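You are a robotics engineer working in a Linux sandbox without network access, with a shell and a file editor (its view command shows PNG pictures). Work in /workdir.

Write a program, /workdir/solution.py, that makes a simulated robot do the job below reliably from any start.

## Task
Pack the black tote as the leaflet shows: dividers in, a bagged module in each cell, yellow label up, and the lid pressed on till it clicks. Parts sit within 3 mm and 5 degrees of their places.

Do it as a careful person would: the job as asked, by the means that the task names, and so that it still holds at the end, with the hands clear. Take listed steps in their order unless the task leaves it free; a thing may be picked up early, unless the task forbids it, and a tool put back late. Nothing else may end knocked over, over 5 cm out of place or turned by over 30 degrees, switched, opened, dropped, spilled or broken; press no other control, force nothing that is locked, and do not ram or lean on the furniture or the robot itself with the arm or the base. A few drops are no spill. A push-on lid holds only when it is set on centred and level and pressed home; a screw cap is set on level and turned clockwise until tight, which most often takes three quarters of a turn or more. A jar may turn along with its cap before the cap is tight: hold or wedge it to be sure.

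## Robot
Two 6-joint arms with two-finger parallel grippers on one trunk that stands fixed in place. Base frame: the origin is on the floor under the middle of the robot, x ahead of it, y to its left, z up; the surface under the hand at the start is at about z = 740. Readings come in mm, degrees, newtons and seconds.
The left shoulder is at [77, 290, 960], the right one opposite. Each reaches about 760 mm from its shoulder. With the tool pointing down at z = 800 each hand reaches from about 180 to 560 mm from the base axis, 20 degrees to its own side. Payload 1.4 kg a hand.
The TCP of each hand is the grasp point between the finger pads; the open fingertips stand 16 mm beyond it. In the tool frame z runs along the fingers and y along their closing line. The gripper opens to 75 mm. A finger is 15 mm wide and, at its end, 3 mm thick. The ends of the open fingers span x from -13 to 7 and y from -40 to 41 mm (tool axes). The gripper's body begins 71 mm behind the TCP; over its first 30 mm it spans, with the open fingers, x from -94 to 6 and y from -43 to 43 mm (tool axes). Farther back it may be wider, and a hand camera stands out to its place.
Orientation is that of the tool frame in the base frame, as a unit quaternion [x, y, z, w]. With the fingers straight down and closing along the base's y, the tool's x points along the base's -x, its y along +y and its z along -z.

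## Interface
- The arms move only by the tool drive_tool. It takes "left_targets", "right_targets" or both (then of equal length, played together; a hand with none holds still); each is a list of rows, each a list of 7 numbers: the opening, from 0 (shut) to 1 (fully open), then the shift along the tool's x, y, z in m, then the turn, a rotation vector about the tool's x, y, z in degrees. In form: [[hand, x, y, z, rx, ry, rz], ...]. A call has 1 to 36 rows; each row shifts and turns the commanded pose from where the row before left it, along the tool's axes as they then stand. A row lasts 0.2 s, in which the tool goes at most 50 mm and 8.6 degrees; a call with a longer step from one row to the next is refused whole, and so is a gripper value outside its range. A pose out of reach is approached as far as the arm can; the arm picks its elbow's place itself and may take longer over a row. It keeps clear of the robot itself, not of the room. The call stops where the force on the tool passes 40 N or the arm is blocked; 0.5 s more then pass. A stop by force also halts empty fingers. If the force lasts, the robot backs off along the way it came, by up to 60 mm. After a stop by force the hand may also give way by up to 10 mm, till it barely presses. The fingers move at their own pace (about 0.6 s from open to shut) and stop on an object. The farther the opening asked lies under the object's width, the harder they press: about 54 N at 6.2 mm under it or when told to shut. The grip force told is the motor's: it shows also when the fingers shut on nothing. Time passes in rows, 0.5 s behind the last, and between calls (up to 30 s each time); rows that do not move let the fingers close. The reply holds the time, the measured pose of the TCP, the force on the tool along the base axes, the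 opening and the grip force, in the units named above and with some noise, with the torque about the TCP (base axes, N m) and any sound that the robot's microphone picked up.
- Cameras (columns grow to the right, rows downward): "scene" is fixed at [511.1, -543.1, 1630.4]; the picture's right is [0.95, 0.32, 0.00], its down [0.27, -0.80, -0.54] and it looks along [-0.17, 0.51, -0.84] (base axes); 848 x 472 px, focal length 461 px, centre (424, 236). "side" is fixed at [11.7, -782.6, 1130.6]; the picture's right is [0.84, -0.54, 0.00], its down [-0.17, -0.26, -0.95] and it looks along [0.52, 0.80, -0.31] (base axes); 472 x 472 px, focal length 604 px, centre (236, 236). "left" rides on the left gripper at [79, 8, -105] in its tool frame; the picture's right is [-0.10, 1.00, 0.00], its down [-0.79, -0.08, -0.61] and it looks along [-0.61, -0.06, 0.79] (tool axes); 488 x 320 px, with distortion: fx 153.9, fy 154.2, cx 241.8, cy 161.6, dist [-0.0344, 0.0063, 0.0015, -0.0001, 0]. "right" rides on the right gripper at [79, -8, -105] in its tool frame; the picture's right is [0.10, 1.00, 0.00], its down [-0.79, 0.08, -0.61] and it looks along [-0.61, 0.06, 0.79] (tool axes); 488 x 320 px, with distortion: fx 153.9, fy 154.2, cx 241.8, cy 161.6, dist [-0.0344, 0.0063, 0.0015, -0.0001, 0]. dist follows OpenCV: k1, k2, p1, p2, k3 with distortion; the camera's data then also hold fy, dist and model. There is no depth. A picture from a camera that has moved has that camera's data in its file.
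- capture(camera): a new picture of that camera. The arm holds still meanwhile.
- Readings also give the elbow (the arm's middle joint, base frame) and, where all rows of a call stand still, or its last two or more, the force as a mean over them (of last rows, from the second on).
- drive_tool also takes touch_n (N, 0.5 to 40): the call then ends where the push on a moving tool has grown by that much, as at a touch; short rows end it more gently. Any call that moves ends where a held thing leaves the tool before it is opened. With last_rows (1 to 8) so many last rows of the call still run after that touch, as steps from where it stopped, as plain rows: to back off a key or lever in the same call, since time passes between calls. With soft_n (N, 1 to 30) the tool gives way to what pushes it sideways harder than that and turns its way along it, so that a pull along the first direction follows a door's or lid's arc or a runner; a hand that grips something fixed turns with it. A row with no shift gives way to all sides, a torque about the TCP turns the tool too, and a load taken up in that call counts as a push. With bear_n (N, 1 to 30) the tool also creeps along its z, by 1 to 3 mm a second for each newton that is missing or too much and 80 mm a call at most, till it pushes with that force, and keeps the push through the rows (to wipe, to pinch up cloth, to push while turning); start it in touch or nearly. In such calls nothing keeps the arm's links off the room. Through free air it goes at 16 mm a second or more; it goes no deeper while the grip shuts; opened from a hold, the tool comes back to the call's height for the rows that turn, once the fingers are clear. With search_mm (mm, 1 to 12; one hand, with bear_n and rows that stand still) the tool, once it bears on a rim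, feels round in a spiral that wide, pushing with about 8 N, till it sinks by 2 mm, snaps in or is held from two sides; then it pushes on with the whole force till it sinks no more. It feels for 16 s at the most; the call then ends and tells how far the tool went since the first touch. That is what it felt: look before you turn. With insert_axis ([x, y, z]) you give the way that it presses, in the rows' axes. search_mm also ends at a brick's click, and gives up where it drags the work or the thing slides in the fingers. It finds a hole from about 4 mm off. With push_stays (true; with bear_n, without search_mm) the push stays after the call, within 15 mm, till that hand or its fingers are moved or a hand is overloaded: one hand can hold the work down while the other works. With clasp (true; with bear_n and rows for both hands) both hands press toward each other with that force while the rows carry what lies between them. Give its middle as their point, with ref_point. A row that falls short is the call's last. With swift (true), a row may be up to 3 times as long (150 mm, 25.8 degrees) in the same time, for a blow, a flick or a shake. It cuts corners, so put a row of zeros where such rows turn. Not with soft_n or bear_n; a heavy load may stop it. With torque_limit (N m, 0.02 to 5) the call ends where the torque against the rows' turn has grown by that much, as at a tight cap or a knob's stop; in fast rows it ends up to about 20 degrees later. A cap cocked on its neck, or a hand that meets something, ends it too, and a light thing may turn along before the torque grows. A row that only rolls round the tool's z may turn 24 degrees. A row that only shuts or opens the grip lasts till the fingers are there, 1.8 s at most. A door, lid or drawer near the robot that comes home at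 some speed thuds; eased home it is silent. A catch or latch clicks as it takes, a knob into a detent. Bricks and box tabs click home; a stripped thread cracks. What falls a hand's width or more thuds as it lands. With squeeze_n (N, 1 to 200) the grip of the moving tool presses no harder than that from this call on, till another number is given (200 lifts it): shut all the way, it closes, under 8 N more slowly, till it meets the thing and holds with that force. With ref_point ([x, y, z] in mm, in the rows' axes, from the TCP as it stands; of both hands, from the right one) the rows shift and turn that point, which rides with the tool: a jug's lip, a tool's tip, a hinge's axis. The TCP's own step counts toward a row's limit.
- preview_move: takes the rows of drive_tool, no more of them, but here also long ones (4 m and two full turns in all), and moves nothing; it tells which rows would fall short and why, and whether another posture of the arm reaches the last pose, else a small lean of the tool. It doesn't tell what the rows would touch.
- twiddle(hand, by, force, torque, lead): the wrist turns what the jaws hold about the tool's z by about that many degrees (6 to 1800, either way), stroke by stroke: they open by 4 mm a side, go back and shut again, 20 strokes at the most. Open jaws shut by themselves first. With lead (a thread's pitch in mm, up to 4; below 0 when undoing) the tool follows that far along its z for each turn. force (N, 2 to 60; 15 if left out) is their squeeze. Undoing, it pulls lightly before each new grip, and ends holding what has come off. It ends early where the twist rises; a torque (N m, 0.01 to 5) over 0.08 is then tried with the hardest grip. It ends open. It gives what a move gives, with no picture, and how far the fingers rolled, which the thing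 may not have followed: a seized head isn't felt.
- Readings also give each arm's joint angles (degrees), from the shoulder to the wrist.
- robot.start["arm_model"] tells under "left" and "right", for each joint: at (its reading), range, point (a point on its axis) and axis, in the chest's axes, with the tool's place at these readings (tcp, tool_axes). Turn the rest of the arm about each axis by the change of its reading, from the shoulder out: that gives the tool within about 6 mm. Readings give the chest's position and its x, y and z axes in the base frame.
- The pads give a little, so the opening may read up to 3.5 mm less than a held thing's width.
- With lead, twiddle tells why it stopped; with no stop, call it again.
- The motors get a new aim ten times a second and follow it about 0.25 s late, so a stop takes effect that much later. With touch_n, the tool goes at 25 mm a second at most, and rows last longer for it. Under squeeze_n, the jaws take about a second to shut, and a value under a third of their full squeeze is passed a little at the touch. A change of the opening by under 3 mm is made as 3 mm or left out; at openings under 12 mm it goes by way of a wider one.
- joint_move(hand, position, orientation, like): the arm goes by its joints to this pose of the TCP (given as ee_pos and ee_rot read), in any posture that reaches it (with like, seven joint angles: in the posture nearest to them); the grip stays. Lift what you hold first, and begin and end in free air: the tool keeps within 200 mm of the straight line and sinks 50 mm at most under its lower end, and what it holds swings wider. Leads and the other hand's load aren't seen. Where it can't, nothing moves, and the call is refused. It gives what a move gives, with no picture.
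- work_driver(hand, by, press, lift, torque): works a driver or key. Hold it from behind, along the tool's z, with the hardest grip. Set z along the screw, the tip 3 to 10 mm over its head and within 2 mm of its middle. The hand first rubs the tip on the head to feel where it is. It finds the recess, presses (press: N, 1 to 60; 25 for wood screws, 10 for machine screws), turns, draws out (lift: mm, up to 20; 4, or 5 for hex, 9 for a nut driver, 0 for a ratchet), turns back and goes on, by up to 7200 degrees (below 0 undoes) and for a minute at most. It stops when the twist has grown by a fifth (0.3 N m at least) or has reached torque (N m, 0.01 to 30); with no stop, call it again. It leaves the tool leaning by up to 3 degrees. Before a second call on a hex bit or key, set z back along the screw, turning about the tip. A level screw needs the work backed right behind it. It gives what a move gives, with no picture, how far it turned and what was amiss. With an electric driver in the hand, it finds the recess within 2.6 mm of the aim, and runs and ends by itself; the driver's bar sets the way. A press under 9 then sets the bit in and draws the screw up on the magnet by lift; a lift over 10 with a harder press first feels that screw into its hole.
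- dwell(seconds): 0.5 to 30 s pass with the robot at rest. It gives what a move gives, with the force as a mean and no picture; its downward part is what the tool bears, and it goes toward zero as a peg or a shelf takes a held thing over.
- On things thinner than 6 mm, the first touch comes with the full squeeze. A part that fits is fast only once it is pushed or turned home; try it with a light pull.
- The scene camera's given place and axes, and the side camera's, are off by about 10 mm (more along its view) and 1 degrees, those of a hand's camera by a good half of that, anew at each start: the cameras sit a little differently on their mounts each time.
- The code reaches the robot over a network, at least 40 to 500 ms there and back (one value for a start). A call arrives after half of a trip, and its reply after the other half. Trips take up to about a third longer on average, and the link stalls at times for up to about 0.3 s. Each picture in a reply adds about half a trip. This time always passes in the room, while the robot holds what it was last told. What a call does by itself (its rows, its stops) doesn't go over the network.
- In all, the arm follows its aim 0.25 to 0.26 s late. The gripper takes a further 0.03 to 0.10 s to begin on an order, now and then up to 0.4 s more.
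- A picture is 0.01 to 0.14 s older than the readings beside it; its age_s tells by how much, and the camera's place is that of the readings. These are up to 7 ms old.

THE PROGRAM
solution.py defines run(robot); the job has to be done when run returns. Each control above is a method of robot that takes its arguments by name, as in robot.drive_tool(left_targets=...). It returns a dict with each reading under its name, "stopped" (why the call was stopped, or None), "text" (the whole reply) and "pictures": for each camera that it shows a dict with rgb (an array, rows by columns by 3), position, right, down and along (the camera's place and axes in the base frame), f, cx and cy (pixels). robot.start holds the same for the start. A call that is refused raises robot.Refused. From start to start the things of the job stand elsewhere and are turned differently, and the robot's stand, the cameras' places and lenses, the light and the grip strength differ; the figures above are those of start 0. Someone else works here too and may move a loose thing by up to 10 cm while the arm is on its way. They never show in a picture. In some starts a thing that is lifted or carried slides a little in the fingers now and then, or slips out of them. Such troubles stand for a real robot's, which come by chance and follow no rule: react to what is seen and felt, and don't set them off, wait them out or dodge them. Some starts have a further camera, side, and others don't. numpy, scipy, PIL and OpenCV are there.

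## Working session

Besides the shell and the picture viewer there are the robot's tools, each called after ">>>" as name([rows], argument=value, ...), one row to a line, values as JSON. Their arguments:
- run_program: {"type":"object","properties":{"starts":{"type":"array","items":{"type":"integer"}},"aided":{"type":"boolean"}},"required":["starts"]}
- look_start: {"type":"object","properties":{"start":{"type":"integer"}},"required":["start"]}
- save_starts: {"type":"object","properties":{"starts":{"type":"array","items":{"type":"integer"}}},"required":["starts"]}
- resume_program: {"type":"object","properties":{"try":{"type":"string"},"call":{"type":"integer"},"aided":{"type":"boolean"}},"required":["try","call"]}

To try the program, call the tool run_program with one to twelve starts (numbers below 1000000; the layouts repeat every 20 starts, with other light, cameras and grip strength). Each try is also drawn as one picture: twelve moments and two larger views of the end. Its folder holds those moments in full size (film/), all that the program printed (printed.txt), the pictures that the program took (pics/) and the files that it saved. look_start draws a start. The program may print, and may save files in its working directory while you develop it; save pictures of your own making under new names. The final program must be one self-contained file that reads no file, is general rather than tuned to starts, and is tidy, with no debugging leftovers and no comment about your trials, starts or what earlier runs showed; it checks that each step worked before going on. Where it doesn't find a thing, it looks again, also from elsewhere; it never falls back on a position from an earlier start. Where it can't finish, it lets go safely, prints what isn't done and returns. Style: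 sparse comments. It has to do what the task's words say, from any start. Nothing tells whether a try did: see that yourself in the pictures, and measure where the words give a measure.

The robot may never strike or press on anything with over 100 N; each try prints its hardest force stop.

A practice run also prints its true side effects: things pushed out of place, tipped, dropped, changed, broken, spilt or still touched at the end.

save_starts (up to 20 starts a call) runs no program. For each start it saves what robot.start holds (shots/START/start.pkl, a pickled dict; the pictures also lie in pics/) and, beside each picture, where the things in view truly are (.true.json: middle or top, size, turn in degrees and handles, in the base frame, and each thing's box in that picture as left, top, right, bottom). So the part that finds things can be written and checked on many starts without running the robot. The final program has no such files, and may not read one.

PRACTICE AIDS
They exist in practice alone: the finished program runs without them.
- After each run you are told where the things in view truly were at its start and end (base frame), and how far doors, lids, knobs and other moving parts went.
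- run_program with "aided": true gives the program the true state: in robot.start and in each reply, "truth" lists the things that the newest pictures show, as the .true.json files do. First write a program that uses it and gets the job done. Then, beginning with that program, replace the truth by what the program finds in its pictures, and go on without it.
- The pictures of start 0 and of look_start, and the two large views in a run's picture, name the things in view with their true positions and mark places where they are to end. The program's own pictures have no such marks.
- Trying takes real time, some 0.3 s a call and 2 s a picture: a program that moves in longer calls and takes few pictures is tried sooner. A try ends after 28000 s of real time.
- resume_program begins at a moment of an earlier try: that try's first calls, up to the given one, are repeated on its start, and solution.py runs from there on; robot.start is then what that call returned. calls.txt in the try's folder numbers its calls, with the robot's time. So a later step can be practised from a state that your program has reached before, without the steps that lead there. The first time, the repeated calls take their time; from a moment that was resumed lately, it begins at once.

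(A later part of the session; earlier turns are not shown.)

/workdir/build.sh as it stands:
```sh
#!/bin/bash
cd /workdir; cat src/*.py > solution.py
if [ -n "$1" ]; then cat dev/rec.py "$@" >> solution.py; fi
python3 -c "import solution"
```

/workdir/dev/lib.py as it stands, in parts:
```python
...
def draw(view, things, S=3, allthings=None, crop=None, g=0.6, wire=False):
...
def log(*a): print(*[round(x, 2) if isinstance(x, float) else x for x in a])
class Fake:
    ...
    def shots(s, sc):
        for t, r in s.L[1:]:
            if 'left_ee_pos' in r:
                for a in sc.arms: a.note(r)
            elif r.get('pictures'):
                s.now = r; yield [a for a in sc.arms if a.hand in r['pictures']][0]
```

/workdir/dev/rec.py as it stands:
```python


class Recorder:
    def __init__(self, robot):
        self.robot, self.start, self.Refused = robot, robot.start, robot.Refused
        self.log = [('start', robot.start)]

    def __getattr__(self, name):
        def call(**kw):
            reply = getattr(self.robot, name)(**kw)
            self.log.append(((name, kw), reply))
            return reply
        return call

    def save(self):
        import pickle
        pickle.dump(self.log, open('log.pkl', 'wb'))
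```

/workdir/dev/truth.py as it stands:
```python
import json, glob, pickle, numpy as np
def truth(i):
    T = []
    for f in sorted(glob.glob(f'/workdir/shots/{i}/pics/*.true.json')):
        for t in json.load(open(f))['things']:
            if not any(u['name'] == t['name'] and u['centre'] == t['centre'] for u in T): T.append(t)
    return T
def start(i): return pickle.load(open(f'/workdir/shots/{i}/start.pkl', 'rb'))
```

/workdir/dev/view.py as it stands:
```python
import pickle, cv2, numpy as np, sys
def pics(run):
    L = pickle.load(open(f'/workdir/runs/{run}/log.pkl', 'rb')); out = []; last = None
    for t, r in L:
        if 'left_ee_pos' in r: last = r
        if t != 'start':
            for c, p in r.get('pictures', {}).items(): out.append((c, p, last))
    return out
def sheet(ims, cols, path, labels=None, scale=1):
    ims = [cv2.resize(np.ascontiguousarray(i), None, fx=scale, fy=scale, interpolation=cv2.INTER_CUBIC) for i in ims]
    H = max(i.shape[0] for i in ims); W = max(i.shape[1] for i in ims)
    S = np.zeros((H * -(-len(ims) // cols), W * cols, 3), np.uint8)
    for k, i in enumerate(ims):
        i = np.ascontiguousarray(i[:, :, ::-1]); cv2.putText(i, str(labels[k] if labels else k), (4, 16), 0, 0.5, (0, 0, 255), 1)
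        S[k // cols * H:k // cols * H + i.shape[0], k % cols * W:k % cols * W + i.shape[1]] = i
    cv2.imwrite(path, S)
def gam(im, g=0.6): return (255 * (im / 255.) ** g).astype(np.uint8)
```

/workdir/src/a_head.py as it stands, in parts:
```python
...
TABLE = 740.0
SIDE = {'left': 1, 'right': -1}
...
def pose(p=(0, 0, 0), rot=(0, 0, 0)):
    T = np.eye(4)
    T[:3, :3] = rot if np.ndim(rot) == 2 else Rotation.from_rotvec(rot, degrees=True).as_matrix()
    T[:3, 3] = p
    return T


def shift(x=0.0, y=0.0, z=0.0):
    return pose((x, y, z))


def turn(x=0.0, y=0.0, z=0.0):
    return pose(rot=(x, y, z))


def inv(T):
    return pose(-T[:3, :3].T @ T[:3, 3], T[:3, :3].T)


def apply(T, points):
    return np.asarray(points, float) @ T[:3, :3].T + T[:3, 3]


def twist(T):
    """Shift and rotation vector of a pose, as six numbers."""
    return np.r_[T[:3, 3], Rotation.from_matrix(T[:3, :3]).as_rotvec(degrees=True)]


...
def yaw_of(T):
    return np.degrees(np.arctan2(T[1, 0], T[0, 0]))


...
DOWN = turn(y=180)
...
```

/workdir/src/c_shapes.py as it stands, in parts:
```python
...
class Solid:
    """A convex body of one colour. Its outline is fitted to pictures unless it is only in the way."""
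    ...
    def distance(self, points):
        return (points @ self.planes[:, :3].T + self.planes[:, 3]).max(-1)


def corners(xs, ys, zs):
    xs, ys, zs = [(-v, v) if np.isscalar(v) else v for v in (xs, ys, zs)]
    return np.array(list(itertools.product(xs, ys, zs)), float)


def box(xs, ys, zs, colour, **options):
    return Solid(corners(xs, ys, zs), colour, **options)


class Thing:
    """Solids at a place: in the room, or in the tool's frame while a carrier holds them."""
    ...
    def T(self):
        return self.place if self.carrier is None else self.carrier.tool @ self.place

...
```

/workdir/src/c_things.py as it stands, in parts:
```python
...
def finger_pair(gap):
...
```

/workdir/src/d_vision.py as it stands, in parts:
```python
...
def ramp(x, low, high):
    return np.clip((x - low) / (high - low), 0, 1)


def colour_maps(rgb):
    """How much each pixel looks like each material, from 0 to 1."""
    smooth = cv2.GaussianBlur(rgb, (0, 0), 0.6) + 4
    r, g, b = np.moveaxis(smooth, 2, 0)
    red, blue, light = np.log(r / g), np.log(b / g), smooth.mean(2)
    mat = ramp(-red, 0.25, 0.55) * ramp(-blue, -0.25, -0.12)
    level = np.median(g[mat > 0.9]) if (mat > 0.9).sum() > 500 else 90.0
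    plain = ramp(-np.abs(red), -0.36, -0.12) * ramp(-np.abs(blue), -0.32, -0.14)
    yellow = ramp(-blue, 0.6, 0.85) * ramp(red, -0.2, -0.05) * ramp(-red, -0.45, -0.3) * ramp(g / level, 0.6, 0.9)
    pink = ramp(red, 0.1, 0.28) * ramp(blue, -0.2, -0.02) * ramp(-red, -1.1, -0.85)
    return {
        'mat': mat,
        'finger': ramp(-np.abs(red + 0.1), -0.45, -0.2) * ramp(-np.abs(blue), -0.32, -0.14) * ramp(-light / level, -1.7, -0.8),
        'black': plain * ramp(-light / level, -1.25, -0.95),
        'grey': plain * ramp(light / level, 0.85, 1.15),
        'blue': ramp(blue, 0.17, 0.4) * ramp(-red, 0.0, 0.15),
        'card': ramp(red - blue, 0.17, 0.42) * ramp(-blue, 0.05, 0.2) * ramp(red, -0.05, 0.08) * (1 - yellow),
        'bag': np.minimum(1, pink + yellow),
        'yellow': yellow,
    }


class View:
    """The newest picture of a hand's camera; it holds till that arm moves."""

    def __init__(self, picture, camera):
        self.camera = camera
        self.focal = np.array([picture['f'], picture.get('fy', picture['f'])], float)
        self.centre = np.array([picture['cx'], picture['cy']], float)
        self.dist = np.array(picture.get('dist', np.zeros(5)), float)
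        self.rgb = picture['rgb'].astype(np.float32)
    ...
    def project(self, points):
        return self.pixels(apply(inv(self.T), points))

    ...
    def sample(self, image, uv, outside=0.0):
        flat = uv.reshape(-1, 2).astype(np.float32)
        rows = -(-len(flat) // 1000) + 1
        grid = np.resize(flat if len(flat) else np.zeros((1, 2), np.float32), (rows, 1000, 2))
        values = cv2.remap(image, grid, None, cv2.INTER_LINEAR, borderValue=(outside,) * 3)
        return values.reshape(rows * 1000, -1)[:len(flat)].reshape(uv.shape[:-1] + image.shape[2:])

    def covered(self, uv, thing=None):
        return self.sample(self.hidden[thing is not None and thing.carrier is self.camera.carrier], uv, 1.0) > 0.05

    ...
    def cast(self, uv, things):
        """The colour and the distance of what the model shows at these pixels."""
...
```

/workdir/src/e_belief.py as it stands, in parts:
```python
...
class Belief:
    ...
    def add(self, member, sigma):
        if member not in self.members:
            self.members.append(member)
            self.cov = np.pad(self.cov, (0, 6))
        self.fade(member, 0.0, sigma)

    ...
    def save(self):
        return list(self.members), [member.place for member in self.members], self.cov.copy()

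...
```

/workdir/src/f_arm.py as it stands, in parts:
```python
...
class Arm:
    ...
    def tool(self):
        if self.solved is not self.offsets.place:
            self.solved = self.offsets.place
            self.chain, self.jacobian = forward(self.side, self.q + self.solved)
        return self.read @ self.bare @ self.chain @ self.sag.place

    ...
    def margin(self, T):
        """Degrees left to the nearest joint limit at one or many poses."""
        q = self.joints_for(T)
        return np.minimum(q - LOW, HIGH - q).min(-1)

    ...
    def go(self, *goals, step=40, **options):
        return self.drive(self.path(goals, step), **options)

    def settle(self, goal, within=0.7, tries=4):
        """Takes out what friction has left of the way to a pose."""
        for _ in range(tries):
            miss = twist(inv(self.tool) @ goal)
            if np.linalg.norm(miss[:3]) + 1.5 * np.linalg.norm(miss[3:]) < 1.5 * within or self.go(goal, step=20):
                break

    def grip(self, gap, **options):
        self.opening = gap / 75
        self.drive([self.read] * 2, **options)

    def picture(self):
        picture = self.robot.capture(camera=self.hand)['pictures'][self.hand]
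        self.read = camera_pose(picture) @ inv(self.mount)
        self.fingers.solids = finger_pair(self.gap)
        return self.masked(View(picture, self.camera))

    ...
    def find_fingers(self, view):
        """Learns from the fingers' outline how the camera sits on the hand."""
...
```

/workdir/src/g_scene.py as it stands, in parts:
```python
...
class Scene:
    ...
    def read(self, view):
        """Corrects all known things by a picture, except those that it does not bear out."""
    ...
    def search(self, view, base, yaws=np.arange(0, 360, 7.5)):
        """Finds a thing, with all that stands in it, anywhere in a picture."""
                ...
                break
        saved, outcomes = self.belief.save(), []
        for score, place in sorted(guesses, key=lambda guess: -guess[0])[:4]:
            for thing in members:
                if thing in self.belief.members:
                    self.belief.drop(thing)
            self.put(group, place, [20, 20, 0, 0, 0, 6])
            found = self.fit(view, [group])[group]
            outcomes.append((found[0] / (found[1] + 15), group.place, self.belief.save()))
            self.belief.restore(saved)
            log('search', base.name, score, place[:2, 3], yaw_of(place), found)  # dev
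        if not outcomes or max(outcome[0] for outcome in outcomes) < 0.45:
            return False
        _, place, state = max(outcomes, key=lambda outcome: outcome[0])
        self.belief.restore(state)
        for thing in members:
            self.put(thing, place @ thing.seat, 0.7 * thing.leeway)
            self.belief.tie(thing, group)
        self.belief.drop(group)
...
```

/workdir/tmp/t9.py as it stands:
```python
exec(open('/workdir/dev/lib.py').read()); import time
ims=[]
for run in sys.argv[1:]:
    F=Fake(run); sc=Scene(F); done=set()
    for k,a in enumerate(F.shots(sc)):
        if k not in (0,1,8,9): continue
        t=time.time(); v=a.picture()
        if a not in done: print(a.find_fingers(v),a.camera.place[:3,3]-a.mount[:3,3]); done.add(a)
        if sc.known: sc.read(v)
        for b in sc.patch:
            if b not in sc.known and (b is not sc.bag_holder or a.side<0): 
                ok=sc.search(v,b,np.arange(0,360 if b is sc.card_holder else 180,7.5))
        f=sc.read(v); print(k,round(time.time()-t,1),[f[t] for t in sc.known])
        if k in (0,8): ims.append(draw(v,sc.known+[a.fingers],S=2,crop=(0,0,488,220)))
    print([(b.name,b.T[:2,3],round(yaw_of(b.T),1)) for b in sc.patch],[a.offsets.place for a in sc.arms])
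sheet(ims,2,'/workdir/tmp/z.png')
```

View /workdir/tmp/z.png

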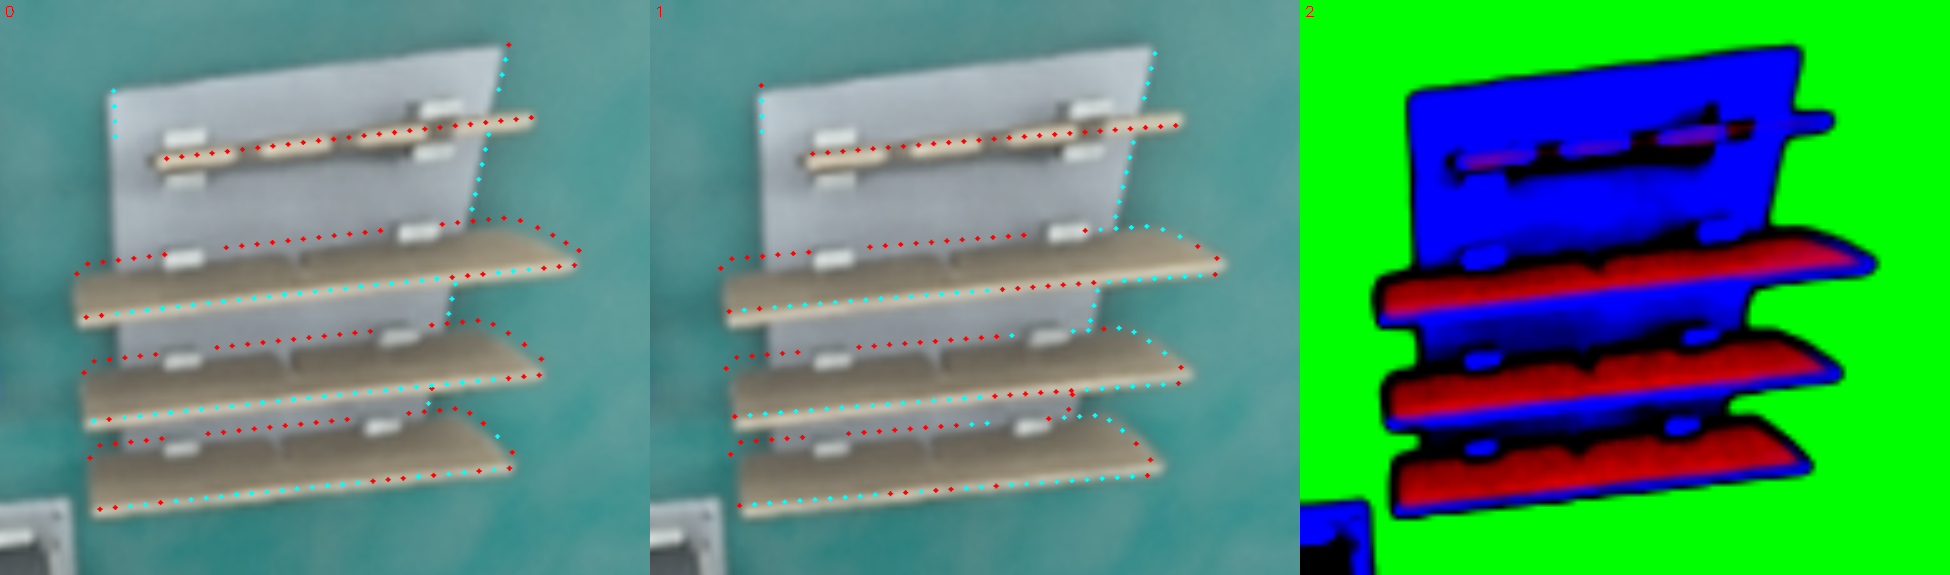

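```bash
cd /workdir && cat > tmp/t11.py <<'E'
exec(open('/workdir/dev/lib.py').read())
for run in ('006_start17','006_start19','006_start12','006_start5','005_start7','005_start11','005_start27','004_start1','002_start0'):
    for h in SIDE:
        A=np.array([p['rgb'][285:318,225:262].reshape(-1,3).mean(0) for c,p,l in pics(run) if c==h])+4
        L=np.log(A[:,[0,2]]/A[:,1:2]); print(run[-2:],h[0],np.median(A,0),np.median(L,0),L.std(0), end=' | ' if h=='left' else '\n')
p=pics('006_start19')[0][1]['rgb'].astype(float)+4
for col in (285,335):
    s=p[25:70,col-1:col+2].mean(1); print(np.round(s.mean(1)).astype(int)); print(np.round(100*np.log(s[:,0]/s[:,1])).astype(int)); print(np.round(100*np.log(s[:,2]/s[:,1])).astype(int))
E
python3 tmp/t11.py
```

```text
17 l [53.65 58.54 59.11] [-0.09  0.01] [0.01 0.01] | 17 r [70.97 75.86 77.17] [-0.07  0.02] [0.01 0.  ]
19 l [70.22 76.52 78.72] [-0.09  0.03] [0.01 0.  ] | 19 r [55.48 56.52 55.85] [-0.02 -0.01] [0. 0.]
12 l [77.06 78.6  75.18] [-0.02 -0.05] [0. 0.] | 12 r [66.98 70.5  68.92] [-0.05 -0.02] [0.01 0.  ]
t5 l [61.02 61.46 60.65] [-0.01 -0.01] [0. 0.] | t5 r [58.37 60.16 61.32] [-0.03  0.02] [0. 0.]
t7 l [50.28 50.53 47.98] [-0.   -0.05] [0. 0.] | t7 r [20.92 21.78 20.38] [-0.04 -0.07] [0.01 0.  ]
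11 l [49.82 47.5  43.58] [ 0.05 -0.09] [0. 0.] | 11 r [33.11 32.59 29.95] [ 0.01 -0.08] [0. 0.]
27 l [29.22 31.93 31.62] [-0.09 -0.01] [0.01 0.  ] | 27 r [34.77 35.72 35.61] [-0.03 -0.  ] [0. 0.]
t1 l [45.85 48.08 48.86] [-0.05  0.02] [0.01 0.01] | t1 r [42.35 43.84 44.54] [-0.03  0.02] [0. 0.]
t0 l [48.77 51.29 53.92] [-0.05  0.05] [0.01 0.  ] | t0 r [56.14 53.98 54.12] [0.03 0.  ] [0. 0.]
[134 131 114 131 168 156 100  72  79  98 114 121 123 123 124 126 127 127 124 120 117 115 112 110 106  88  67  64  69  71  75  79  90 127 158 139 116 113 112 109 106 104 104 104 101]
[ -9  -7  -1   6   7   7   4  -3  -9  -9  -9  -9 -10 -10 -10 -10  -9 -10 -10 -10  -9  -9 -10  -9  -7  -4   2   7   9   9  10  10  11   9   6   2  -4  -8  -9 -10  -9 -10 -10  -9  -8]
[  5   2  -5 -15 -17 -16 -15  -6   2   3   5   5   5   5   5   5   5   5   5   5   6   6   6   6   3  -1  -8 -16 -19 -22 -22 -25 -26 -22 -16 -10  -2   3   6   6   6   7   6   6   4]
[115  86  81  82  83  84  84  85  86  87  87  88  88  89  89  88  88  88  88  88  88  91  97 102 104 105 106 119 157 157 118  86  79  80  81  82  83  84  85  85  84  85  85  87  87]
[ -19  -45  -67  -74  -76  -76  -77  -77  -77  -79  -82  -82  -80  -80  -80  -80  -79  -78  -76  -74  -64  -43  -18   -2    7   10   10    9    6   -1  -20  -57  -90 -100 -100  -98  -95  -95  -97
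  -95  -97  -95  -92  -84  -72]
[-12  -8  -5  -3  -3  -2  -3  -3  -3  -3  -3  -2  -2  -3  -2  -3  -3  -2  -2  -3  -4  -8 -13 -18 -22 -24 -27 -26 -20 -18 -15  -9  -5  -3  -2  -3  -4  -3  -3  -3  -3  -3  -3  -3  -4]
```

```bash
cd /workdir && python3 - <<'E'
s=open('src/d_vision.py').read()
a=s.index('def colour_maps'); b=s.index('class View')
s=s[:a]+'''def colour_maps(rgb):
    """How much each pixel looks like each material, from 0 to 1. The gripper's housing gives the neutral grey."""
    neutral = rgb[-35:, 225:262].mean((0, 1)) + 4
    smooth = (cv2.GaussianBlur(rgb, (0, 0), 0.6) + 4) * neutral[1] / neutral
    r, g, b = np.moveaxis(smooth, 2, 0)
    red, blue = np.log(r / g), np.log(b / g)
    mat = ramp(-red, 0.25, 0.55) * ramp(-blue, -0.25, -0.12)
    light = smooth.mean(2) / (np.median(g[mat > 0.9]) if (mat > 0.9).sum() > 500 else 90.0)
    yellow = ramp(-blue, 0.55, 0.8) * ramp(red, -0.2, -0.05) * ramp(-red, -0.5, -0.35) * ramp(light, 0.5, 0.8)
    pink = ramp(red, 0.12, 0.3) * ramp(red + blue, 0.0, 0.2) * ramp(-red, -1.1, -0.85)
    card = ramp(red - blue, 0.08, 0.28) * ramp(-blue, 0.03, 0.14) * ramp(-red - blue, -0.15, -0.03) * (1 - yellow)
    plain = ramp(-np.abs(red), -0.34, -0.1) * ramp(-np.abs(blue), -0.32, -0.14) * (1 - card)
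    return {
        'black': plain * ramp(-light, -1.25, -0.95),
        'grey': plain * ramp(light, 0.85, 1.15),
        'finger': ramp(-np.abs(red + 0.06), -0.45, -0.2) * ramp(-np.abs(blue), -0.3, -0.12) * ramp(-light, -1.7, -0.8) * (1 - card),
        'blue': ramp(blue, 0.17, 0.4) * ramp(-red, 0.0, 0.15),
        'card': card,
        'bag': np.minimum(1, pink + yellow),
        'yellow': yellow,
    }


'''+s[b:]
open('src/d_vision.py','w').write(s)
E
cat > tmp/t12.py <<'E'
exec(open('/workdir/dev/lib.py').read())
ims=[]
col=dict(black=(60,60,60),grey=(200,200,255),blue=(0,0,255),card=(255,120,0),bag=(255,0,255),yellow=(0,255,-255))
for run,k in (('006_start19',0),('006_start19',9),('002_start0',7),('004_start1',20),('004_start1',3),('005_start11',40)):
    p=pics(run)[k][1]; v=View(p,None)
    m=sum(v.maps[c][...,None]*np.array(q) for c,q in col.items()).clip(0,255).astype(np.uint8)
    ims+=[gam(p['rgb'])[:240],m[:240]]
sheet(ims,4,'/workdir/tmp/z.png')
E
python3 tmp/t12.py
```

```text
(no output)
```

View /workdir/tmp/z.png

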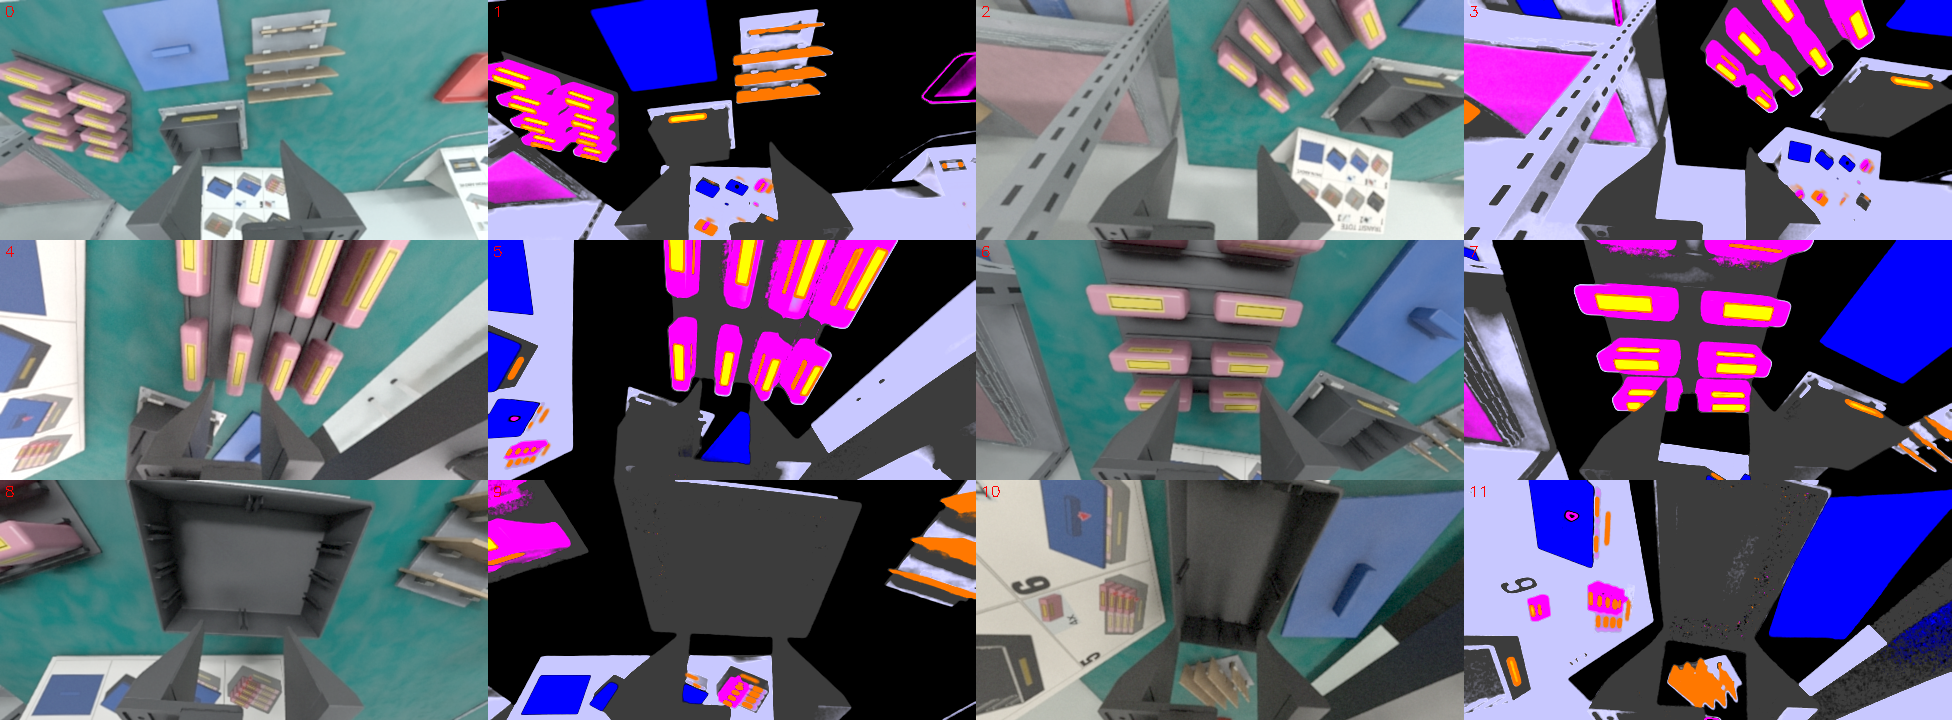

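```bash
cd /workdir && python3 - <<'E'
s=open('src/d_vision.py').read()
s=s.replace('''    return {
        'black\'''','''    by_label = cv2.dilate(yellow, np.ones((7, 7)))
    return {
        'black\'''')
s=s.replace("'card': card,","'card': card * (1 - by_label),").replace("np.minimum(1, pink + yellow),","np.minimum(1, pink + yellow + card * by_label),")
s+='''

def overlap(view, thing, things, colour):
    """The share of the thing's visible area of this colour that the picture bears out, and that area (pixels)."""
    uv = view.project(apply(thing.T, np.vstack([solid.points for solid in thing.solids])))
    low, high = np.clip(uv.min(0), 0, view.size), np.clip(uv.max(0), 0, view.size)
    step = max(1.0, np.sqrt(np.prod(high - low) / 4000))
    uv = np.mgrid[low[0]:high[0]:step, low[1]:high[1]:step].reshape(2, -1).T
    uv = uv[~view.covered(uv, thing)]
    colours, depth = view.cast(uv, [thing])
    uv, depth = uv[colours == colour], depth[colours == colour]
    uv = uv[view.cast(uv, things)[1] > depth - 0.01]
    return view.sample(view.maps[colour], uv).sum() / max(len(uv), 1), len(uv) * step ** 2
'''
open('src/d_vision.py','w').write(s)
s=open('src/g_scene.py').read()
s=s.replace('''            outcomes.append((found[0] / (found[1] + 15), group.place, self.belief.save()))
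''','''            filled = overlap(view, group, [group], colour)[0]
            outcomes.append((filled * found[0] / (found[1] + 15), group.place, self.belief.save()))
''').replace("yaw_of(place), found)  # dev","yaw_of(place), found, filled)  # dev").replace("< 0.45:","< 0.35:")
open('src/g_scene.py','w').write(s)
E
python3 tmp/t9.py 006_start17 006_start19 006_start12 006_start5 | grep -v "^\[('lid" | cut -c1-200 | awk '/^search/{k=$2 $3; if (c[k]++%4>1) next} {print}'
```

```text
True [ 10.97  -1.61 -15.67]
search lid 0.75 [395. -65.] 97.5 (79, 79) 0.99765766
search lid 0.51 [395. -65.] 105.0 (79, 79) 0.9978039
search lid 0.28 [360. -40.] 7.5 (33, 76) 0.5750101
search lid 0.26 [400. -70.] 90.0 (79, 79) 0.9976926
search nest 0.43 [593.75 -65.62] 90.0 (51, 56) 0.84510636
search nest 0.29 [618.75 -80.62] 7.5 (32, 46) 0.8231976
search nest 0.27 [628.75 -90.62] 0.0 (32, 47) 0.8169565
search nest 0.26 [588.75 -65.62] 97.5 (52, 57) 0.84606594
search divider holder 0.56 [542.5  228.12] -82.5 (66, 71) 0.9464944
search divider holder 0.55 [537.5  233.12] -75.0 (67, 71) 0.94207823
0 2.9 [(32, 33), (20, 24), (79, 79), (24, 25), (13, 16), (11, 11), (6, 6), (13, 13)]
1 0.5 [(38, 46), (36, 48), (75, 77), (28, 28), (19, 20), (13, 14), (7, 7), (23, 24)]
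True [ 6.16  2.62 -6.04]
search bag holder 0.31 [ 589.38 -399.38] 105.0 (63, 109) 0.88437176
search bag holder 0.21 [ 594.38 -399.38] 15.0 (38, 114) 0.8407033
8 3.4 [(35, 38), (17, 38), (84, 84), (22, 24), (6, 7), (7, 9), (6, 6), (22, 22), (24, 30), (0, 0), (5, 13), (10, 16), (13, 19), (0, 0), (0, 0), (2, 10), (10, 18)]
9 0.9 [(37, 47), (44, 76), (80, 111), (31, 37), (10, 11), (13, 13), (9, 11), (25, 26), (27, 38), (8, 8), (7, 13), (12, 18), (14, 25), (8, 17), (8, 14), (9, 15), (12, 21)]
True [0.09 1.88 0.18]
search lid 0.57 [290.  45.] 90.0 (79, 79) 0.9979846
search lid 0.38 [265.  80.] 0.0 (30, 61) 0.9882533
search lid 0.33 [300.  45.] 82.5 (79, 80) 0.99809706
search lid 0.29 [285.  50.] 97.5 (78, 79) 0.99771637
search nest 0.59 [480.62  66.25] 90.0 (88, 103) 0.89585304
search nest 0.42 [510.62  96.25] 0.0 (49, 87) 0.73820335
search nest 0.33 [475.62  66.25] 82.5 (89, 102) 0.8959555
search nest 0.33 [475.62  71.25] 97.5 (91, 102) 0.8955429
search divider holder 0.72 [325.62 275.  ] -90.0 (204, 212) 0.8590544
search divider holder 0.55 [365.62 275.  ] 90.0 (112, 239) 0.7379458
0 3.3 [(49, 50), (44, 53), (72, 72), (18, 19), (22, 25), (58, 60), (55, 55), (51, 52)]
1 0.4 [(53, 61), (80, 107), (45, 49), (6, 14), (0, 0), (0, 0), (52, 54), (68, 71)]
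True [-3.36 -0.09  0.57]
search bag holder 0.5 [ 390.   -214.38] 60.0 (233, 325) 0.92467964
search bag holder 0.26 [ 390.   -214.38] 150.0 (108, 301) 0.85030687
8 3.0 [(34, 43), (50, 70), (86, 119), (22, 27), (4, 14), (22, 37), (37, 46), (44, 48), (69, 79), (15, 32), (11, 18), (38, 46), (44, 55), (10, 25), (16, 21), (21, 33), (30, 36)]
9 0.9 [(52, 64), (53, 92), (31, 31), (0, 0), (0, 0), (0, 0), (0, 0), (0, 0), (32, 37), (26, 34), (38, 41), (34, 35), (0, 0), (23, 28), (24, 29), (48, 50), (45, 46)]
True [-8.93  5.98  0.98]
search lid 0.55 [250. 125.] 97.5 (69, 69) 0.9839653
search lid 0.32 [260.  95.] 7.5 (25, 51) 0.7680241
search lid 0.25 [255. 130.] 90.0 (69, 69) 0.9843996
search lid 0.24 [255. 125.] 105.0 (69, 69) 0.9841046
search nest 0.71 [429.38  58.12] 90.0 (116, 121) 0.92258817
search nest 0.37 [459.38  88.12] 0.0 (60, 103) 0.7692719
search nest 0.34 [424.38  58.12] 82.5 (116, 121) 0.9228604
search nest 0.22 [419.38  58.12] 97.5 (116, 121) 0.9205818
search divider holder 0.48 [423.75 348.75] -127.5 (130, 185) 0.7964341
search divider holder 0.35 [423.75 343.75] -135.0 (126, 185) 0.7955026
0 3.0 [(53, 57), (62, 64), (69, 69), (33, 51), (13, 30), (20, 24), (29, 41), (34, 39)]
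1 0.5 [(84, 85), (105, 133), (0, 0), (6, 20), (38, 40), (64, 64), (58, 62), (54, 57)]
True [-0.61 -3.78 -2.39]
search bag holder 0.42 [ 400.   -251.25] 105.0 (204, 266) 0.9382619
search bag holder 0.34 [ 400.   -246.25] 112.5 (203, 266) 0.9388019
8 3.5 [(46, 49), (72, 85), (75, 80), (18, 35), (19, 24), (13, 23), (14, 25), (21, 27), (58, 67), (7, 9), (13, 20), (23, 27), (28, 33), (15, 22), (13, 19), (23, 39), (29, 30)]
9 0.8 [(56, 58), (57, 90), (0, 0), (6, 6), (0, 0), (0, 0), (0, 0), (0, 0), (35, 48), (29, 34), (13, 20), (31, 37), (51, 51), (27, 37), (27, 34), (46, 48), (11, 11)]
True [ 4.45  2.14 -1.83]
search lid 0.61 [ 320. -145.] 82.5 (99, 109) 0.9899527
search lid 0.34 [ 345. -175.] 172.5 (53, 108) 0.8020181
search lid 0.32 [ 320. -145.] 75.0 (87, 111) 0.9821651
search lid 0.28 [ 330. -150.] 90.0 (98, 108) 0.98987347
search nest 0.47 [ 503.75 -125.62] 90.0 (87, 110) 0.88603747
search nest 0.41 [ 498.75 -125.62] 97.5 (86, 110) 0.88535434
search nest 0.29 [528.75 -80.62] 0.0 (39, 85) 0.802737
search nest 0.23 [ 503.75 -110.62] 82.5 (48, 107) 0.88023096
search divider holder 0.68 [408.75 110.62] -75.0 (131, 140) 0.90537316
search divider holder 0.45 [408.75 105.62] 105.0 (118, 190) 0.8190909
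0 2.9 [(34, 40), (53, 69), (107, 107), (36, 36), (28, 33), (32, 33), (10, 14), (27, 27)]
1 0.4 [(38, 55), (56, 67), (16, 39), (50, 60), (18, 24), (48, 52), (47, 48), (43, 45)]
True [-3.83  0.18  9.13]
search bag holder 0.56 [ 449.38 -412.5 ] 105.0 (182, 253) 0.92769337
search bag holder 0.28 [ 449.38 -412.5 ] 15.0 (76, 257) 0.7618085
8 2.7 [(49, 49), (61, 72), (54, 104), (30, 37), (23, 27), (19, 20), (12, 12), (31, 31), (46, 49), (11, 23), (9, 18), (23, 29), (26, 32), (11, 20), (11, 23), (22, 30), (26, 28)]
9 0.9 [(59, 65), (86, 107), (58, 61), (26, 31), (8, 12), (14, 18), (6, 8), (36, 36), (41, 43), (21, 28), (23, 29), (31, 38), (52, 52), (23, 29), (17, 24), (34, 41), (42, 42)]
```

```bash
cd /workdir
grep -l -i -E "leaflet|shelf|rack" shots/*/pics/*.true.json start0/pics/* 2>/dev/null | head -3; python3 - <<'E'
import pickle,glob,json
seen={}
for run in glob.glob('/workdir/runs/00[256]*/log.pkl'):
    for t,r in pickle.load(open(run,'rb')):
        for x in r.get('truth',[]):
            if x['name'] not in ('bagged module','long divider','short divider','blue lid','black tote','bag holder','divider holder'): seen.setdefault((x['name']),{})[run.split('/')[3]]={k:v for k,v in x.items() if k not in('box','name')}
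for k,v in seen.items():
    print(k)
    for kk,vv in list(v.items())[:3]: print('  ',kk,str(vv)[:200])
E
```

```text
scrap tray
   006_start19 {'centre': [395.0, 750.0, 754.0], 'size': [130.0, 100.0, 28.0], 'yaw': -93.0, 'tilt': 0, 'foot_top_z': [740.0, 768.0]}
   005_start7 {'centre': [345.0, 650.0, 754.0], 'size': [130.0, 100.0, 28.0], 'yaw': -93.0, 'tilt': 0, 'foot_top_z': [740.0, 768.0]}
   006_start5 {'centre': [395.0, 550.0, 754.0], 'size': [130.0, 100.0, 28.0], 'yaw': -93.0, 'tilt': 0, 'foot_top_z': [740.0, 768.0]}
bottom right spares cabinet drawer
   006_start19 {'centre': [815.0, -329.0, 1138.0], 'handles': [[732.0, -329.0, 1156.0]], 'moves': 'slides', 'axis': [-1.0, 0.0, 0.0], 'now': 0.0, 'shut_open': [0.0, 125.0]}
   006_start12 {'centre': [765.0, -329.0, 1138.0], 'handles': [[682.0, -329.0, 1156.0]], 'moves': 'slides', 'axis': [-1.0, 0.0, 0.0], 'now': 0.0, 'shut_open': [0.0, 125.0]}
tote leaflet
   005_start7 {'centre': [670.0, 17.0, 873.0], 'size': [420.0, 193.0, 265.0], 'yaw': -102.0, 'tilt': 0, 'foot_top_z': [740.0, 1005.0]}
   002_start0 {'centre': [738.0, -110.0, 873.0], 'size': [420.0, 193.0, 265.0], 'yaw': -95.0, 'tilt': 0, 'foot_top_z': [740.0, 1005.0]}
   005_start27 {'centre': [670.0, 17.0, 873.0], 'size': [420.0, 193.0, 265.0], 'yaw': -102.0, 'tilt': 0, 'foot_top_z': [740.0, 1005.0]}
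```

```bash
cd /workdir && cat > tmp/t13.py <<'E'
exec(open('/workdir/dev/lib.py').read()); log=lambda *a:0
ims=[]
for run in ('006_start5','006_start17'):
    F=Fake(run); sc=Scene(F); done=set()
    for k,a in enumerate(F.shots(sc)):
        if k not in (0,1,8,9): continue
        v=a.picture()
        if a not in done: a.find_fingers(v); done.add(a)
        if sc.known: sc.read(v)
        for b in sc.patch:
            if b not in sc.known and (b is not sc.bag_holder or a.side<0): sc.search(v,b)
        sc.read(v)
        if k>=8:
            N=shift(*sc.nest.T[:3,3])
            th=[Thing(solids=[box((-20,20),(-530,-490),(-700,500),'x'),box((-250,250),(-450,-449),(-1,0),'x')],place=N)]
            im=draw(v,th,S=2,wire=True,crop=(0,0,300,320)); ims.append(im)
sheet(ims,4,'/workdir/tmp/z.png',scale=.8)
E
python3 tmp/t13.py
```

```text
(no output)
```

View /workdir/tmp/z.png

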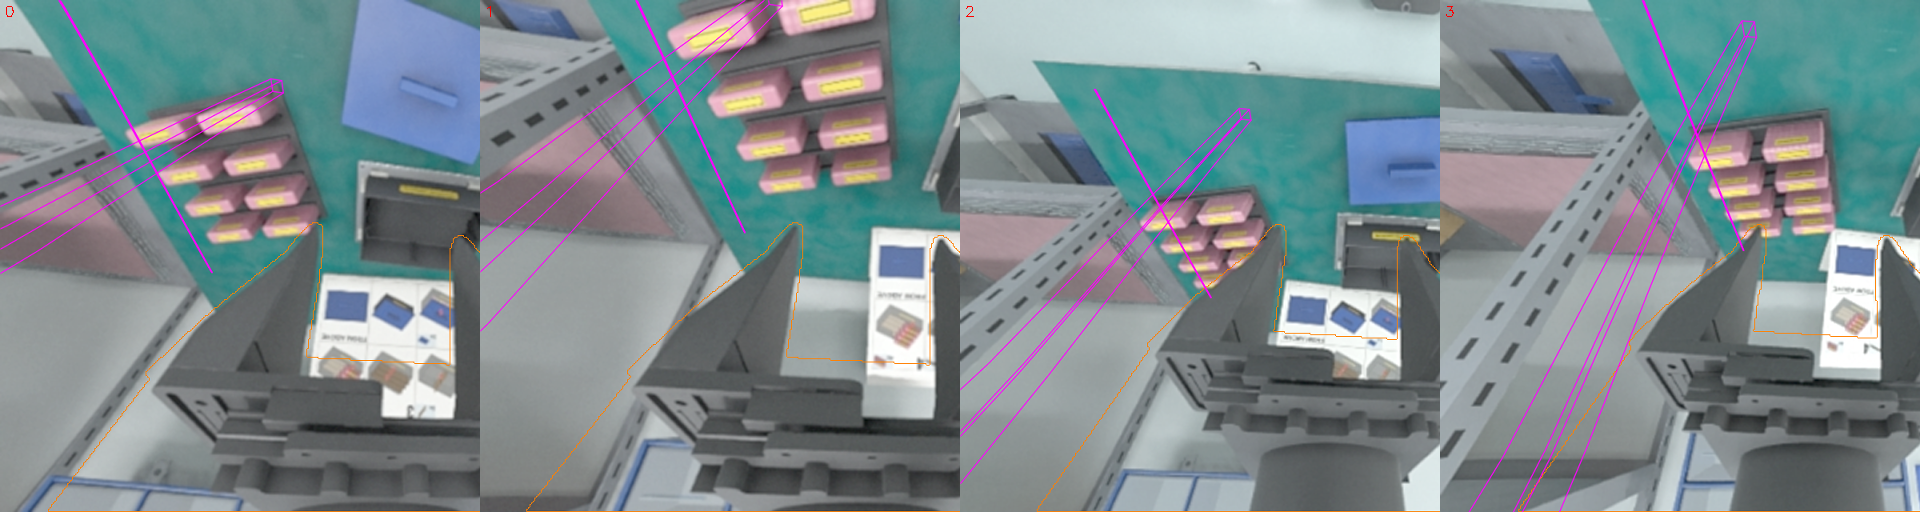

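```bash
cd /workdir && cat > src/h_planning.py <<'E'


# ---------------------------------------------------------------- grasps

LEANS = np.array(sorted(np.arange(-40, 40.1, 0.5), key=abs))
TILTS = np.array([turn(x=angle) for angle in LEANS])


def grasp_pose(top, depth, offset, pitch):
    """The tool in a part's frame, with the fingertips this deep down its faces. Pitch lowers the camera's side."""
    return shift(x=offset, z=top - depth + 16) @ turn(y=-pitch) @ DOWN


def leaned(arm, place, grasp, pivot, margin=1.5):
    """The tool's pose for a part at this place, and the least lean about the part's length that brings it in reach."""
    poses = place @ shift(z=pivot) @ TILTS @ shift(z=-pivot) @ grasp
    room = np.minimum(arm.margin(poses), margin)
    best = room.argmax()
    return poses[best], abs(LEANS[best]) if room[best] == margin else np.inf


def hand_points(gap):
    solids = finger_pair(gap) + [box((-94, 6), 43, (-101, -71), ''), box((62, 98), 26, (-125, -88), '')]
    return np.vstack([np.linspace(a, b, int(np.linalg.norm(b - a) / 4) + 2) for solid in solids for a, b in solid.ends])


def clearance(points, things):
    gaps = [points[:, 2].min() - TABLE]
    for thing in things:
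        local = apply(inv(thing.T), points)
        gaps += [solid.distance(local).min() for solid in thing.solids if solid.opaque]
    return min(gaps)
E
cat > src/i_job.py <<'E'


# ---------------------------------------------------------------- the job

class Trouble(Exception):
    """Something that another try does not mend."""


def raised(T, z):
    return shift(z=z - T[2, 3]) @ T


class Packer:
    CLEAR = RIM + 22  # a part's underside while it is carried

    def __init__(self, robot):
        self.robot, self.scene = robot, Scene(robot)
        self.arms = self.scene.arms

    def park(self, arm):
        arm.go(shift(220, 400 * arm.side, 980) @ DOWN)

    def look(self, arm):
        self.view = arm.picture()
        found = self.scene.read(self.view)
        trace(self, arm, found)  # dev
        return found

    def survey(self):
        scene = self.scene
        for arm in self.arms:
            self.park(arm)
        for arm in self.arms[::-1]:
            arm.opening = 1.0
            arm.go(shift(330, 170 * arm.side, 1020) @ turn(y=-10) @ DOWN)
            log('fingers', arm.find_fingers(arm.picture()))  # dev
            arm.grip(15)
            for x, y, pitch in ((330, 170, 10), (400, 250, 25)):
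                if x > 330:
                    arm.go(shift(x, y * arm.side, 1010) @ turn(y=-pitch) @ DOWN)
                self.look(arm)
                for base in (scene.lid, scene.nest, scene.card_holder if arm.side > 0 else scene.bag_holder):
                    if base not in scene.known:
                        scene.search(self.view, base)
            self.park(arm)

    def in_tote(self, seat):
        tote = self.scene.tote.T
        return tote @ turn(z=180 if tote[1, 0] < 0 else 0) @ seat

    def walls(self):
        """The leaflet behind the tote and the rack beside the table."""
        leaflet = Solid(np.vstack([corners((110, 400), 330, (0,)), corners((205, 400), 330, (265,))]), '')
        return Thing(solids=[leaflet, box(500, (-700, -510), (0, 900), '')], place=shift(*self.scene.nest.T[:3, 3]))

    def plan(self, part, goal, top, depth, offsets, gap, ends):
        """The arm, the grasp and the turns at both ends that need the least lean and touch nothing."""
        options = []
        for arm, pitch, offset in itertools.product(self.arms, (-20, -10, 0, 10, 20, 28, 35), offsets):
            grasp = grasp_pose(top, depth, offset, pitch)
            starts = [(flip, *leaned(arm, part.T @ turn(z=flip), grasp, top / 2, 3)) for flip in (0, 180)]
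            goals = [(flip, *leaned(arm, raised(goal, ends[0]) @ turn(z=flip), grasp, 0, 3)) for flip in (0, 180)]
            for (first, start, lean), (last, end, tilt) in itertools.product(starts, goals):
                swing = abs(twist(inv(start) @ end)[5])
                cost = lean + 4 * tilt + 0.05 * abs(pitch) + 0.02 * abs(offset) + 0.03 * max(swing - 100, 0)
                cost += 0.5 * (part.T[1, 3] * arm.side < 0) + 0.2 * (start[1, 0] * arm.side < 0)
                if np.isfinite(cost):
                    options.append((cost, arm, grasp, first, last, start, raised(goal, ends[1]) @ turn(z=last) @ grasp, (pitch, offset, lean, tilt)))
        things = [self.walls()] + [thing for thing in self.scene.known if thing is not part]
        points = [hand_points(opening) for opening in gap]
        for cost, arm, grasp, first, last, start, end, info in sorted(options, key=lambda option: option[0]):
            if min(clearance(apply(T, hand), things) for T, hand in zip((start, end), points)) > 1:
                log('plan', part.name, arm.hand, 'pitch,offset,lean,tilt', info, first, last)  # dev
                return arm, grasp, turn(z=first), turn(z=last)
        raise Trouble(f'the {part.name} is out of reach')

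    def use(self, arm):
        for other in self.arms:
            if other is not arm and other.tool[1, 3] * other.side < 350 or other is not arm and other.tool[0, 3] > 260:
                self.park(other)

    def pick(self, arm, part, grasp, flip, top, gap, squeeze):
        self.use(arm)
        arm.opening = gap / 75
        arm.go(leaned(arm, shift(z=48) @ part.T @ flip, grasp, top)[0])
        found = self.look(arm)
        log('at part', found[part], part.T[:3, 3])  # dev
        start, lean = leaned(arm, part.T @ flip, grasp, top / 2)
        above = shift(*20 * (start @ inv(grasp))[:3, 2]) @ start
        arm.go(leaned(arm, above @ inv(grasp), grasp, top)[0], step=20)
        self.look(arm)
        start, lean = leaned(arm, part.T @ flip, grasp, top / 2)
        log('down', arm.go(start, step=10), twist(inv(arm.tool) @ start))  # dev
        arm.settle(start)
        arm.grip(0, squeeze_n=squeeze)
        log('gripped', arm.gap, arm.reply[arm.hand + '_finger_force'], arm.force, twist(inv(arm.tool) @ start))  # dev
        slip = twist(grasp @ inv(arm.tool) @ part.T @ flip) * [1, 0, 1, 0, 1, 0]
        part.holder = part
        part.leeway = np.array([2, 0.1, 2, 0.3, 2, 0.3])
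        self.scene.put(part, inv(grasp) @ pose(slip[:3], slip[3:]), [1.5, 0.2, 1.5, 0.5, 1.5, 0.4], arm)
        arm.held = part
        out = part.T @ shift(z=20)
        arm.go(*[leaned(arm, place, inv(part.place), 0)[0] for place in (out, raised(out, self.CLEAR))], step=20)
        log('lifted', arm.gap, arm.force, arm.reply['stopped'])  # dev

    def aim(self, arm, place, pivot=0):
        return leaned(arm, place, inv(arm.held.place), pivot)[0]

    def release(self, arm, gap):
        part = arm.held
        arm.grip(gap)
        arm.held = None
        self.scene.put(part, part.T, [1.5, 1.5, 2, 2, 2, 1.5])

    def insert_card(self, part, seat):
        scene = self.scene
        arm, grasp, first, last = self.plan(part, self.in_tote(seat), 52, 16, (0, -28, 28, -45, 45, -62, 62), (24, 12), (CARD_TOP - 5, TABLE + 6))
        self.pick(arm, part, grasp, first, 52, 24, 200)
        goal = lambda z: raised(self.in_tote(seat), z) @ last
        arm.go(self.aim(arm, goal(self.CLEAR)), step=30)
        for z in (RIM + 5, CARD_TOP + 3):
            found = self.look(arm)
            log('over tote', found[part], found[scene.tote], 'in hand', twist(grasp @ part.place), 'off', twist(inv(goal(z)) @ part.T))  # dev
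            arm.go(self.aim(arm, goal(z)), step=15)
            arm.settle(self.aim(arm, goal(z)))
        found = self.look(arm)
        log('entry', found[part], found[scene.tote], 'off', twist(inv(goal(z)) @ part.T))  # dev
        arm.settle(self.aim(arm, goal(z)))
        for z in (CARD_TOP - 12, CARD_TOP - 30, TABLE + 4):
            stop = arm.go(self.aim(arm, goal(z), CARD_TOP - z - 5), step=6, touch_n=10)
            log('in', stop, twist(inv(goal(TABLE + 6)) @ part.T), arm.force)  # dev
            if stop:
                break
        self.release(arm, 11)
        arm.go(leaned(arm, shift(z=40) @ arm.tool @ inv(grasp), grasp, 52)[0], step=20)
        arm.opening = 0.6
        arm.go(leaned(arm, shift(z=30) @ arm.tool @ inv(grasp), grasp, 52)[0], step=20)
        found = self.look(arm)
        part.leeway = np.array([0.7, 0.7, 0.3, 0.7, 0.3, 0.5])
        log('PLACED', found[part], twist(inv(goal(TABLE + 6)) @ part.T))  # dev

    def insert_module(self, part, seat):
        scene = self.scene
        low = RIM + 1.5 - 44 if abs(seat[1, 3]) > 30 else CARD_TOP + 8 - 44
        arm, grasp, first, last = self.plan(part, self.in_tote(seat), 58, 14, (0,), (42, 28), (low, low + 2))
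        self.pick(arm, part, grasp, first, 58, 42, 20)
        goal = lambda z: raised(self.in_tote(seat), z) @ last
        arm.go(self.aim(arm, goal(self.CLEAR)), step=30)
        for z in (RIM + 4, CARD_TOP - 8):
            found = self.look(arm)
            log('over tote', found[part], found[scene.tote], 'in hand', twist(grasp @ part.place), 'off', twist(inv(goal(z)) @ part.T))  # dev
            arm.go(self.aim(arm, goal(z)), step=15)
            arm.settle(self.aim(arm, goal(z)))
        found = self.look(arm)
        log('entry', found[part], found[scene.tote], 'off', twist(inv(goal(z)) @ part.T))  # dev
        end = self.aim(arm, goal(low), (CARD_TOP - low) / 2)
        stop = arm.go(end, step=6, touch_n=10)
        arm.settle(end)
        log('in', stop, twist(inv(goal(TABLE + 6)) @ part.T), arm.force)  # dev
        self.release(arm, 28)
        scene.put(part, goal(TABLE + 6), [2, 2, 1, 1.5, 0.5, 2])
        arm.go(leaned(arm, shift(z=20) @ arm.tool @ inv(grasp), grasp, 58)[0], step=20)
        arm.opening = 0.6
        arm.go(leaned(arm, shift(z=25) @ arm.tool @ inv(grasp), grasp, 58)[0], step=20)
        found = self.look(arm)
        part.leeway = np.array([0.7, 0.7, 0.2, 0.4, 0.2, 0.5])
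        log('PLACED', found[part], twist(inv(goal(TABLE + 6)) @ part.T))  # dev

    def pack(self):
        scene = self.scene
        self.survey()
        self.insert_card(scene.short, shift(z=6) @ turn(z=90))
        near = lambda part: np.linalg.norm(part.T[:2, 3] - [60, np.sign(part.T[1, 3]) * 300])
        for part, y in zip(sorted(scene.longs, key=near), (31, 0, -31)):
            self.insert_card(part, shift(0, y, 6))
        cells = itertools.product((45.5, -45.5), (-46.5, -15.5, 15.5, 46.5))
        for part, (x, y) in zip(sorted(scene.modules, key=near), cells):
            self.insert_module(part, shift(x, y, 6))
E
cat > dev/rec.py <<'E'


class Recorder:
    def __init__(self, robot):
        self.robot, self.start, self.Refused = robot, robot.start, robot.Refused
        self.log = [('start', robot.start)]

    def __getattr__(self, name):
        def call(**kw):
            reply = getattr(self.robot, name)(**kw)
            self.log.append(((name, kw), reply))
            if name != 'capture':
                extra = [l for l in reply['text'].split('\n') if not l.startswith(('t:', 'left', 'right', 'chest'))]
                if extra: log('   TEXT', len(self.log) - 1, ' | '.join(extra)[:300])
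            return reply
        return call

    def save(self):
        import pickle
        pickle.dump(self.log, open('log.pkl', 'wb'))
        pickle.dump(TRACE, open('trace.pkl', 'wb'))
        open('log.txt', 'w').write('\n'.join(LINES) + '\n')


LINES, TRACE = [], []


def log(*a):
    f = lambda x: '[' + ' '.join('%.1f' % v for v in x) + ']' if isinstance(x, np.ndarray) else '%.2f' % x if isinstance(x, (float, np.floating)) else '(' + ','.join(f(v) for v in x) + ')' if isinstance(x, tuple) else str(x)
    LINES.append('p%d ' % (len(TRACE) - 1) + ' '.join(f(x) for x in a))


def trace(job, arm, found):
    sc = job.scene
    TRACE.append(dict(call=len(job.robot.log) - 1, hand=arm.hand, gap=arm.gap, tool=arm.tool, camera=arm.camera.place, offsets=arm.offsets.place, sag=twist(arm.sag.place),
                      things=[(sc.all.index(t), t.T, t.carrier and t.carrier.hand, found.get(t)) for t in sc.known]))
E
cat > dev/m_try.py <<'E'


def run(robot):
    robot = Recorder(robot)
    try:
        Packer(robot).pack()
    except Exception:
        import traceback
        print(traceback.format_exc()[-600:]); log(traceback.format_exc())
    robot.save()
E
./build.sh dev/m_try.py
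```

```text
(no output)
```

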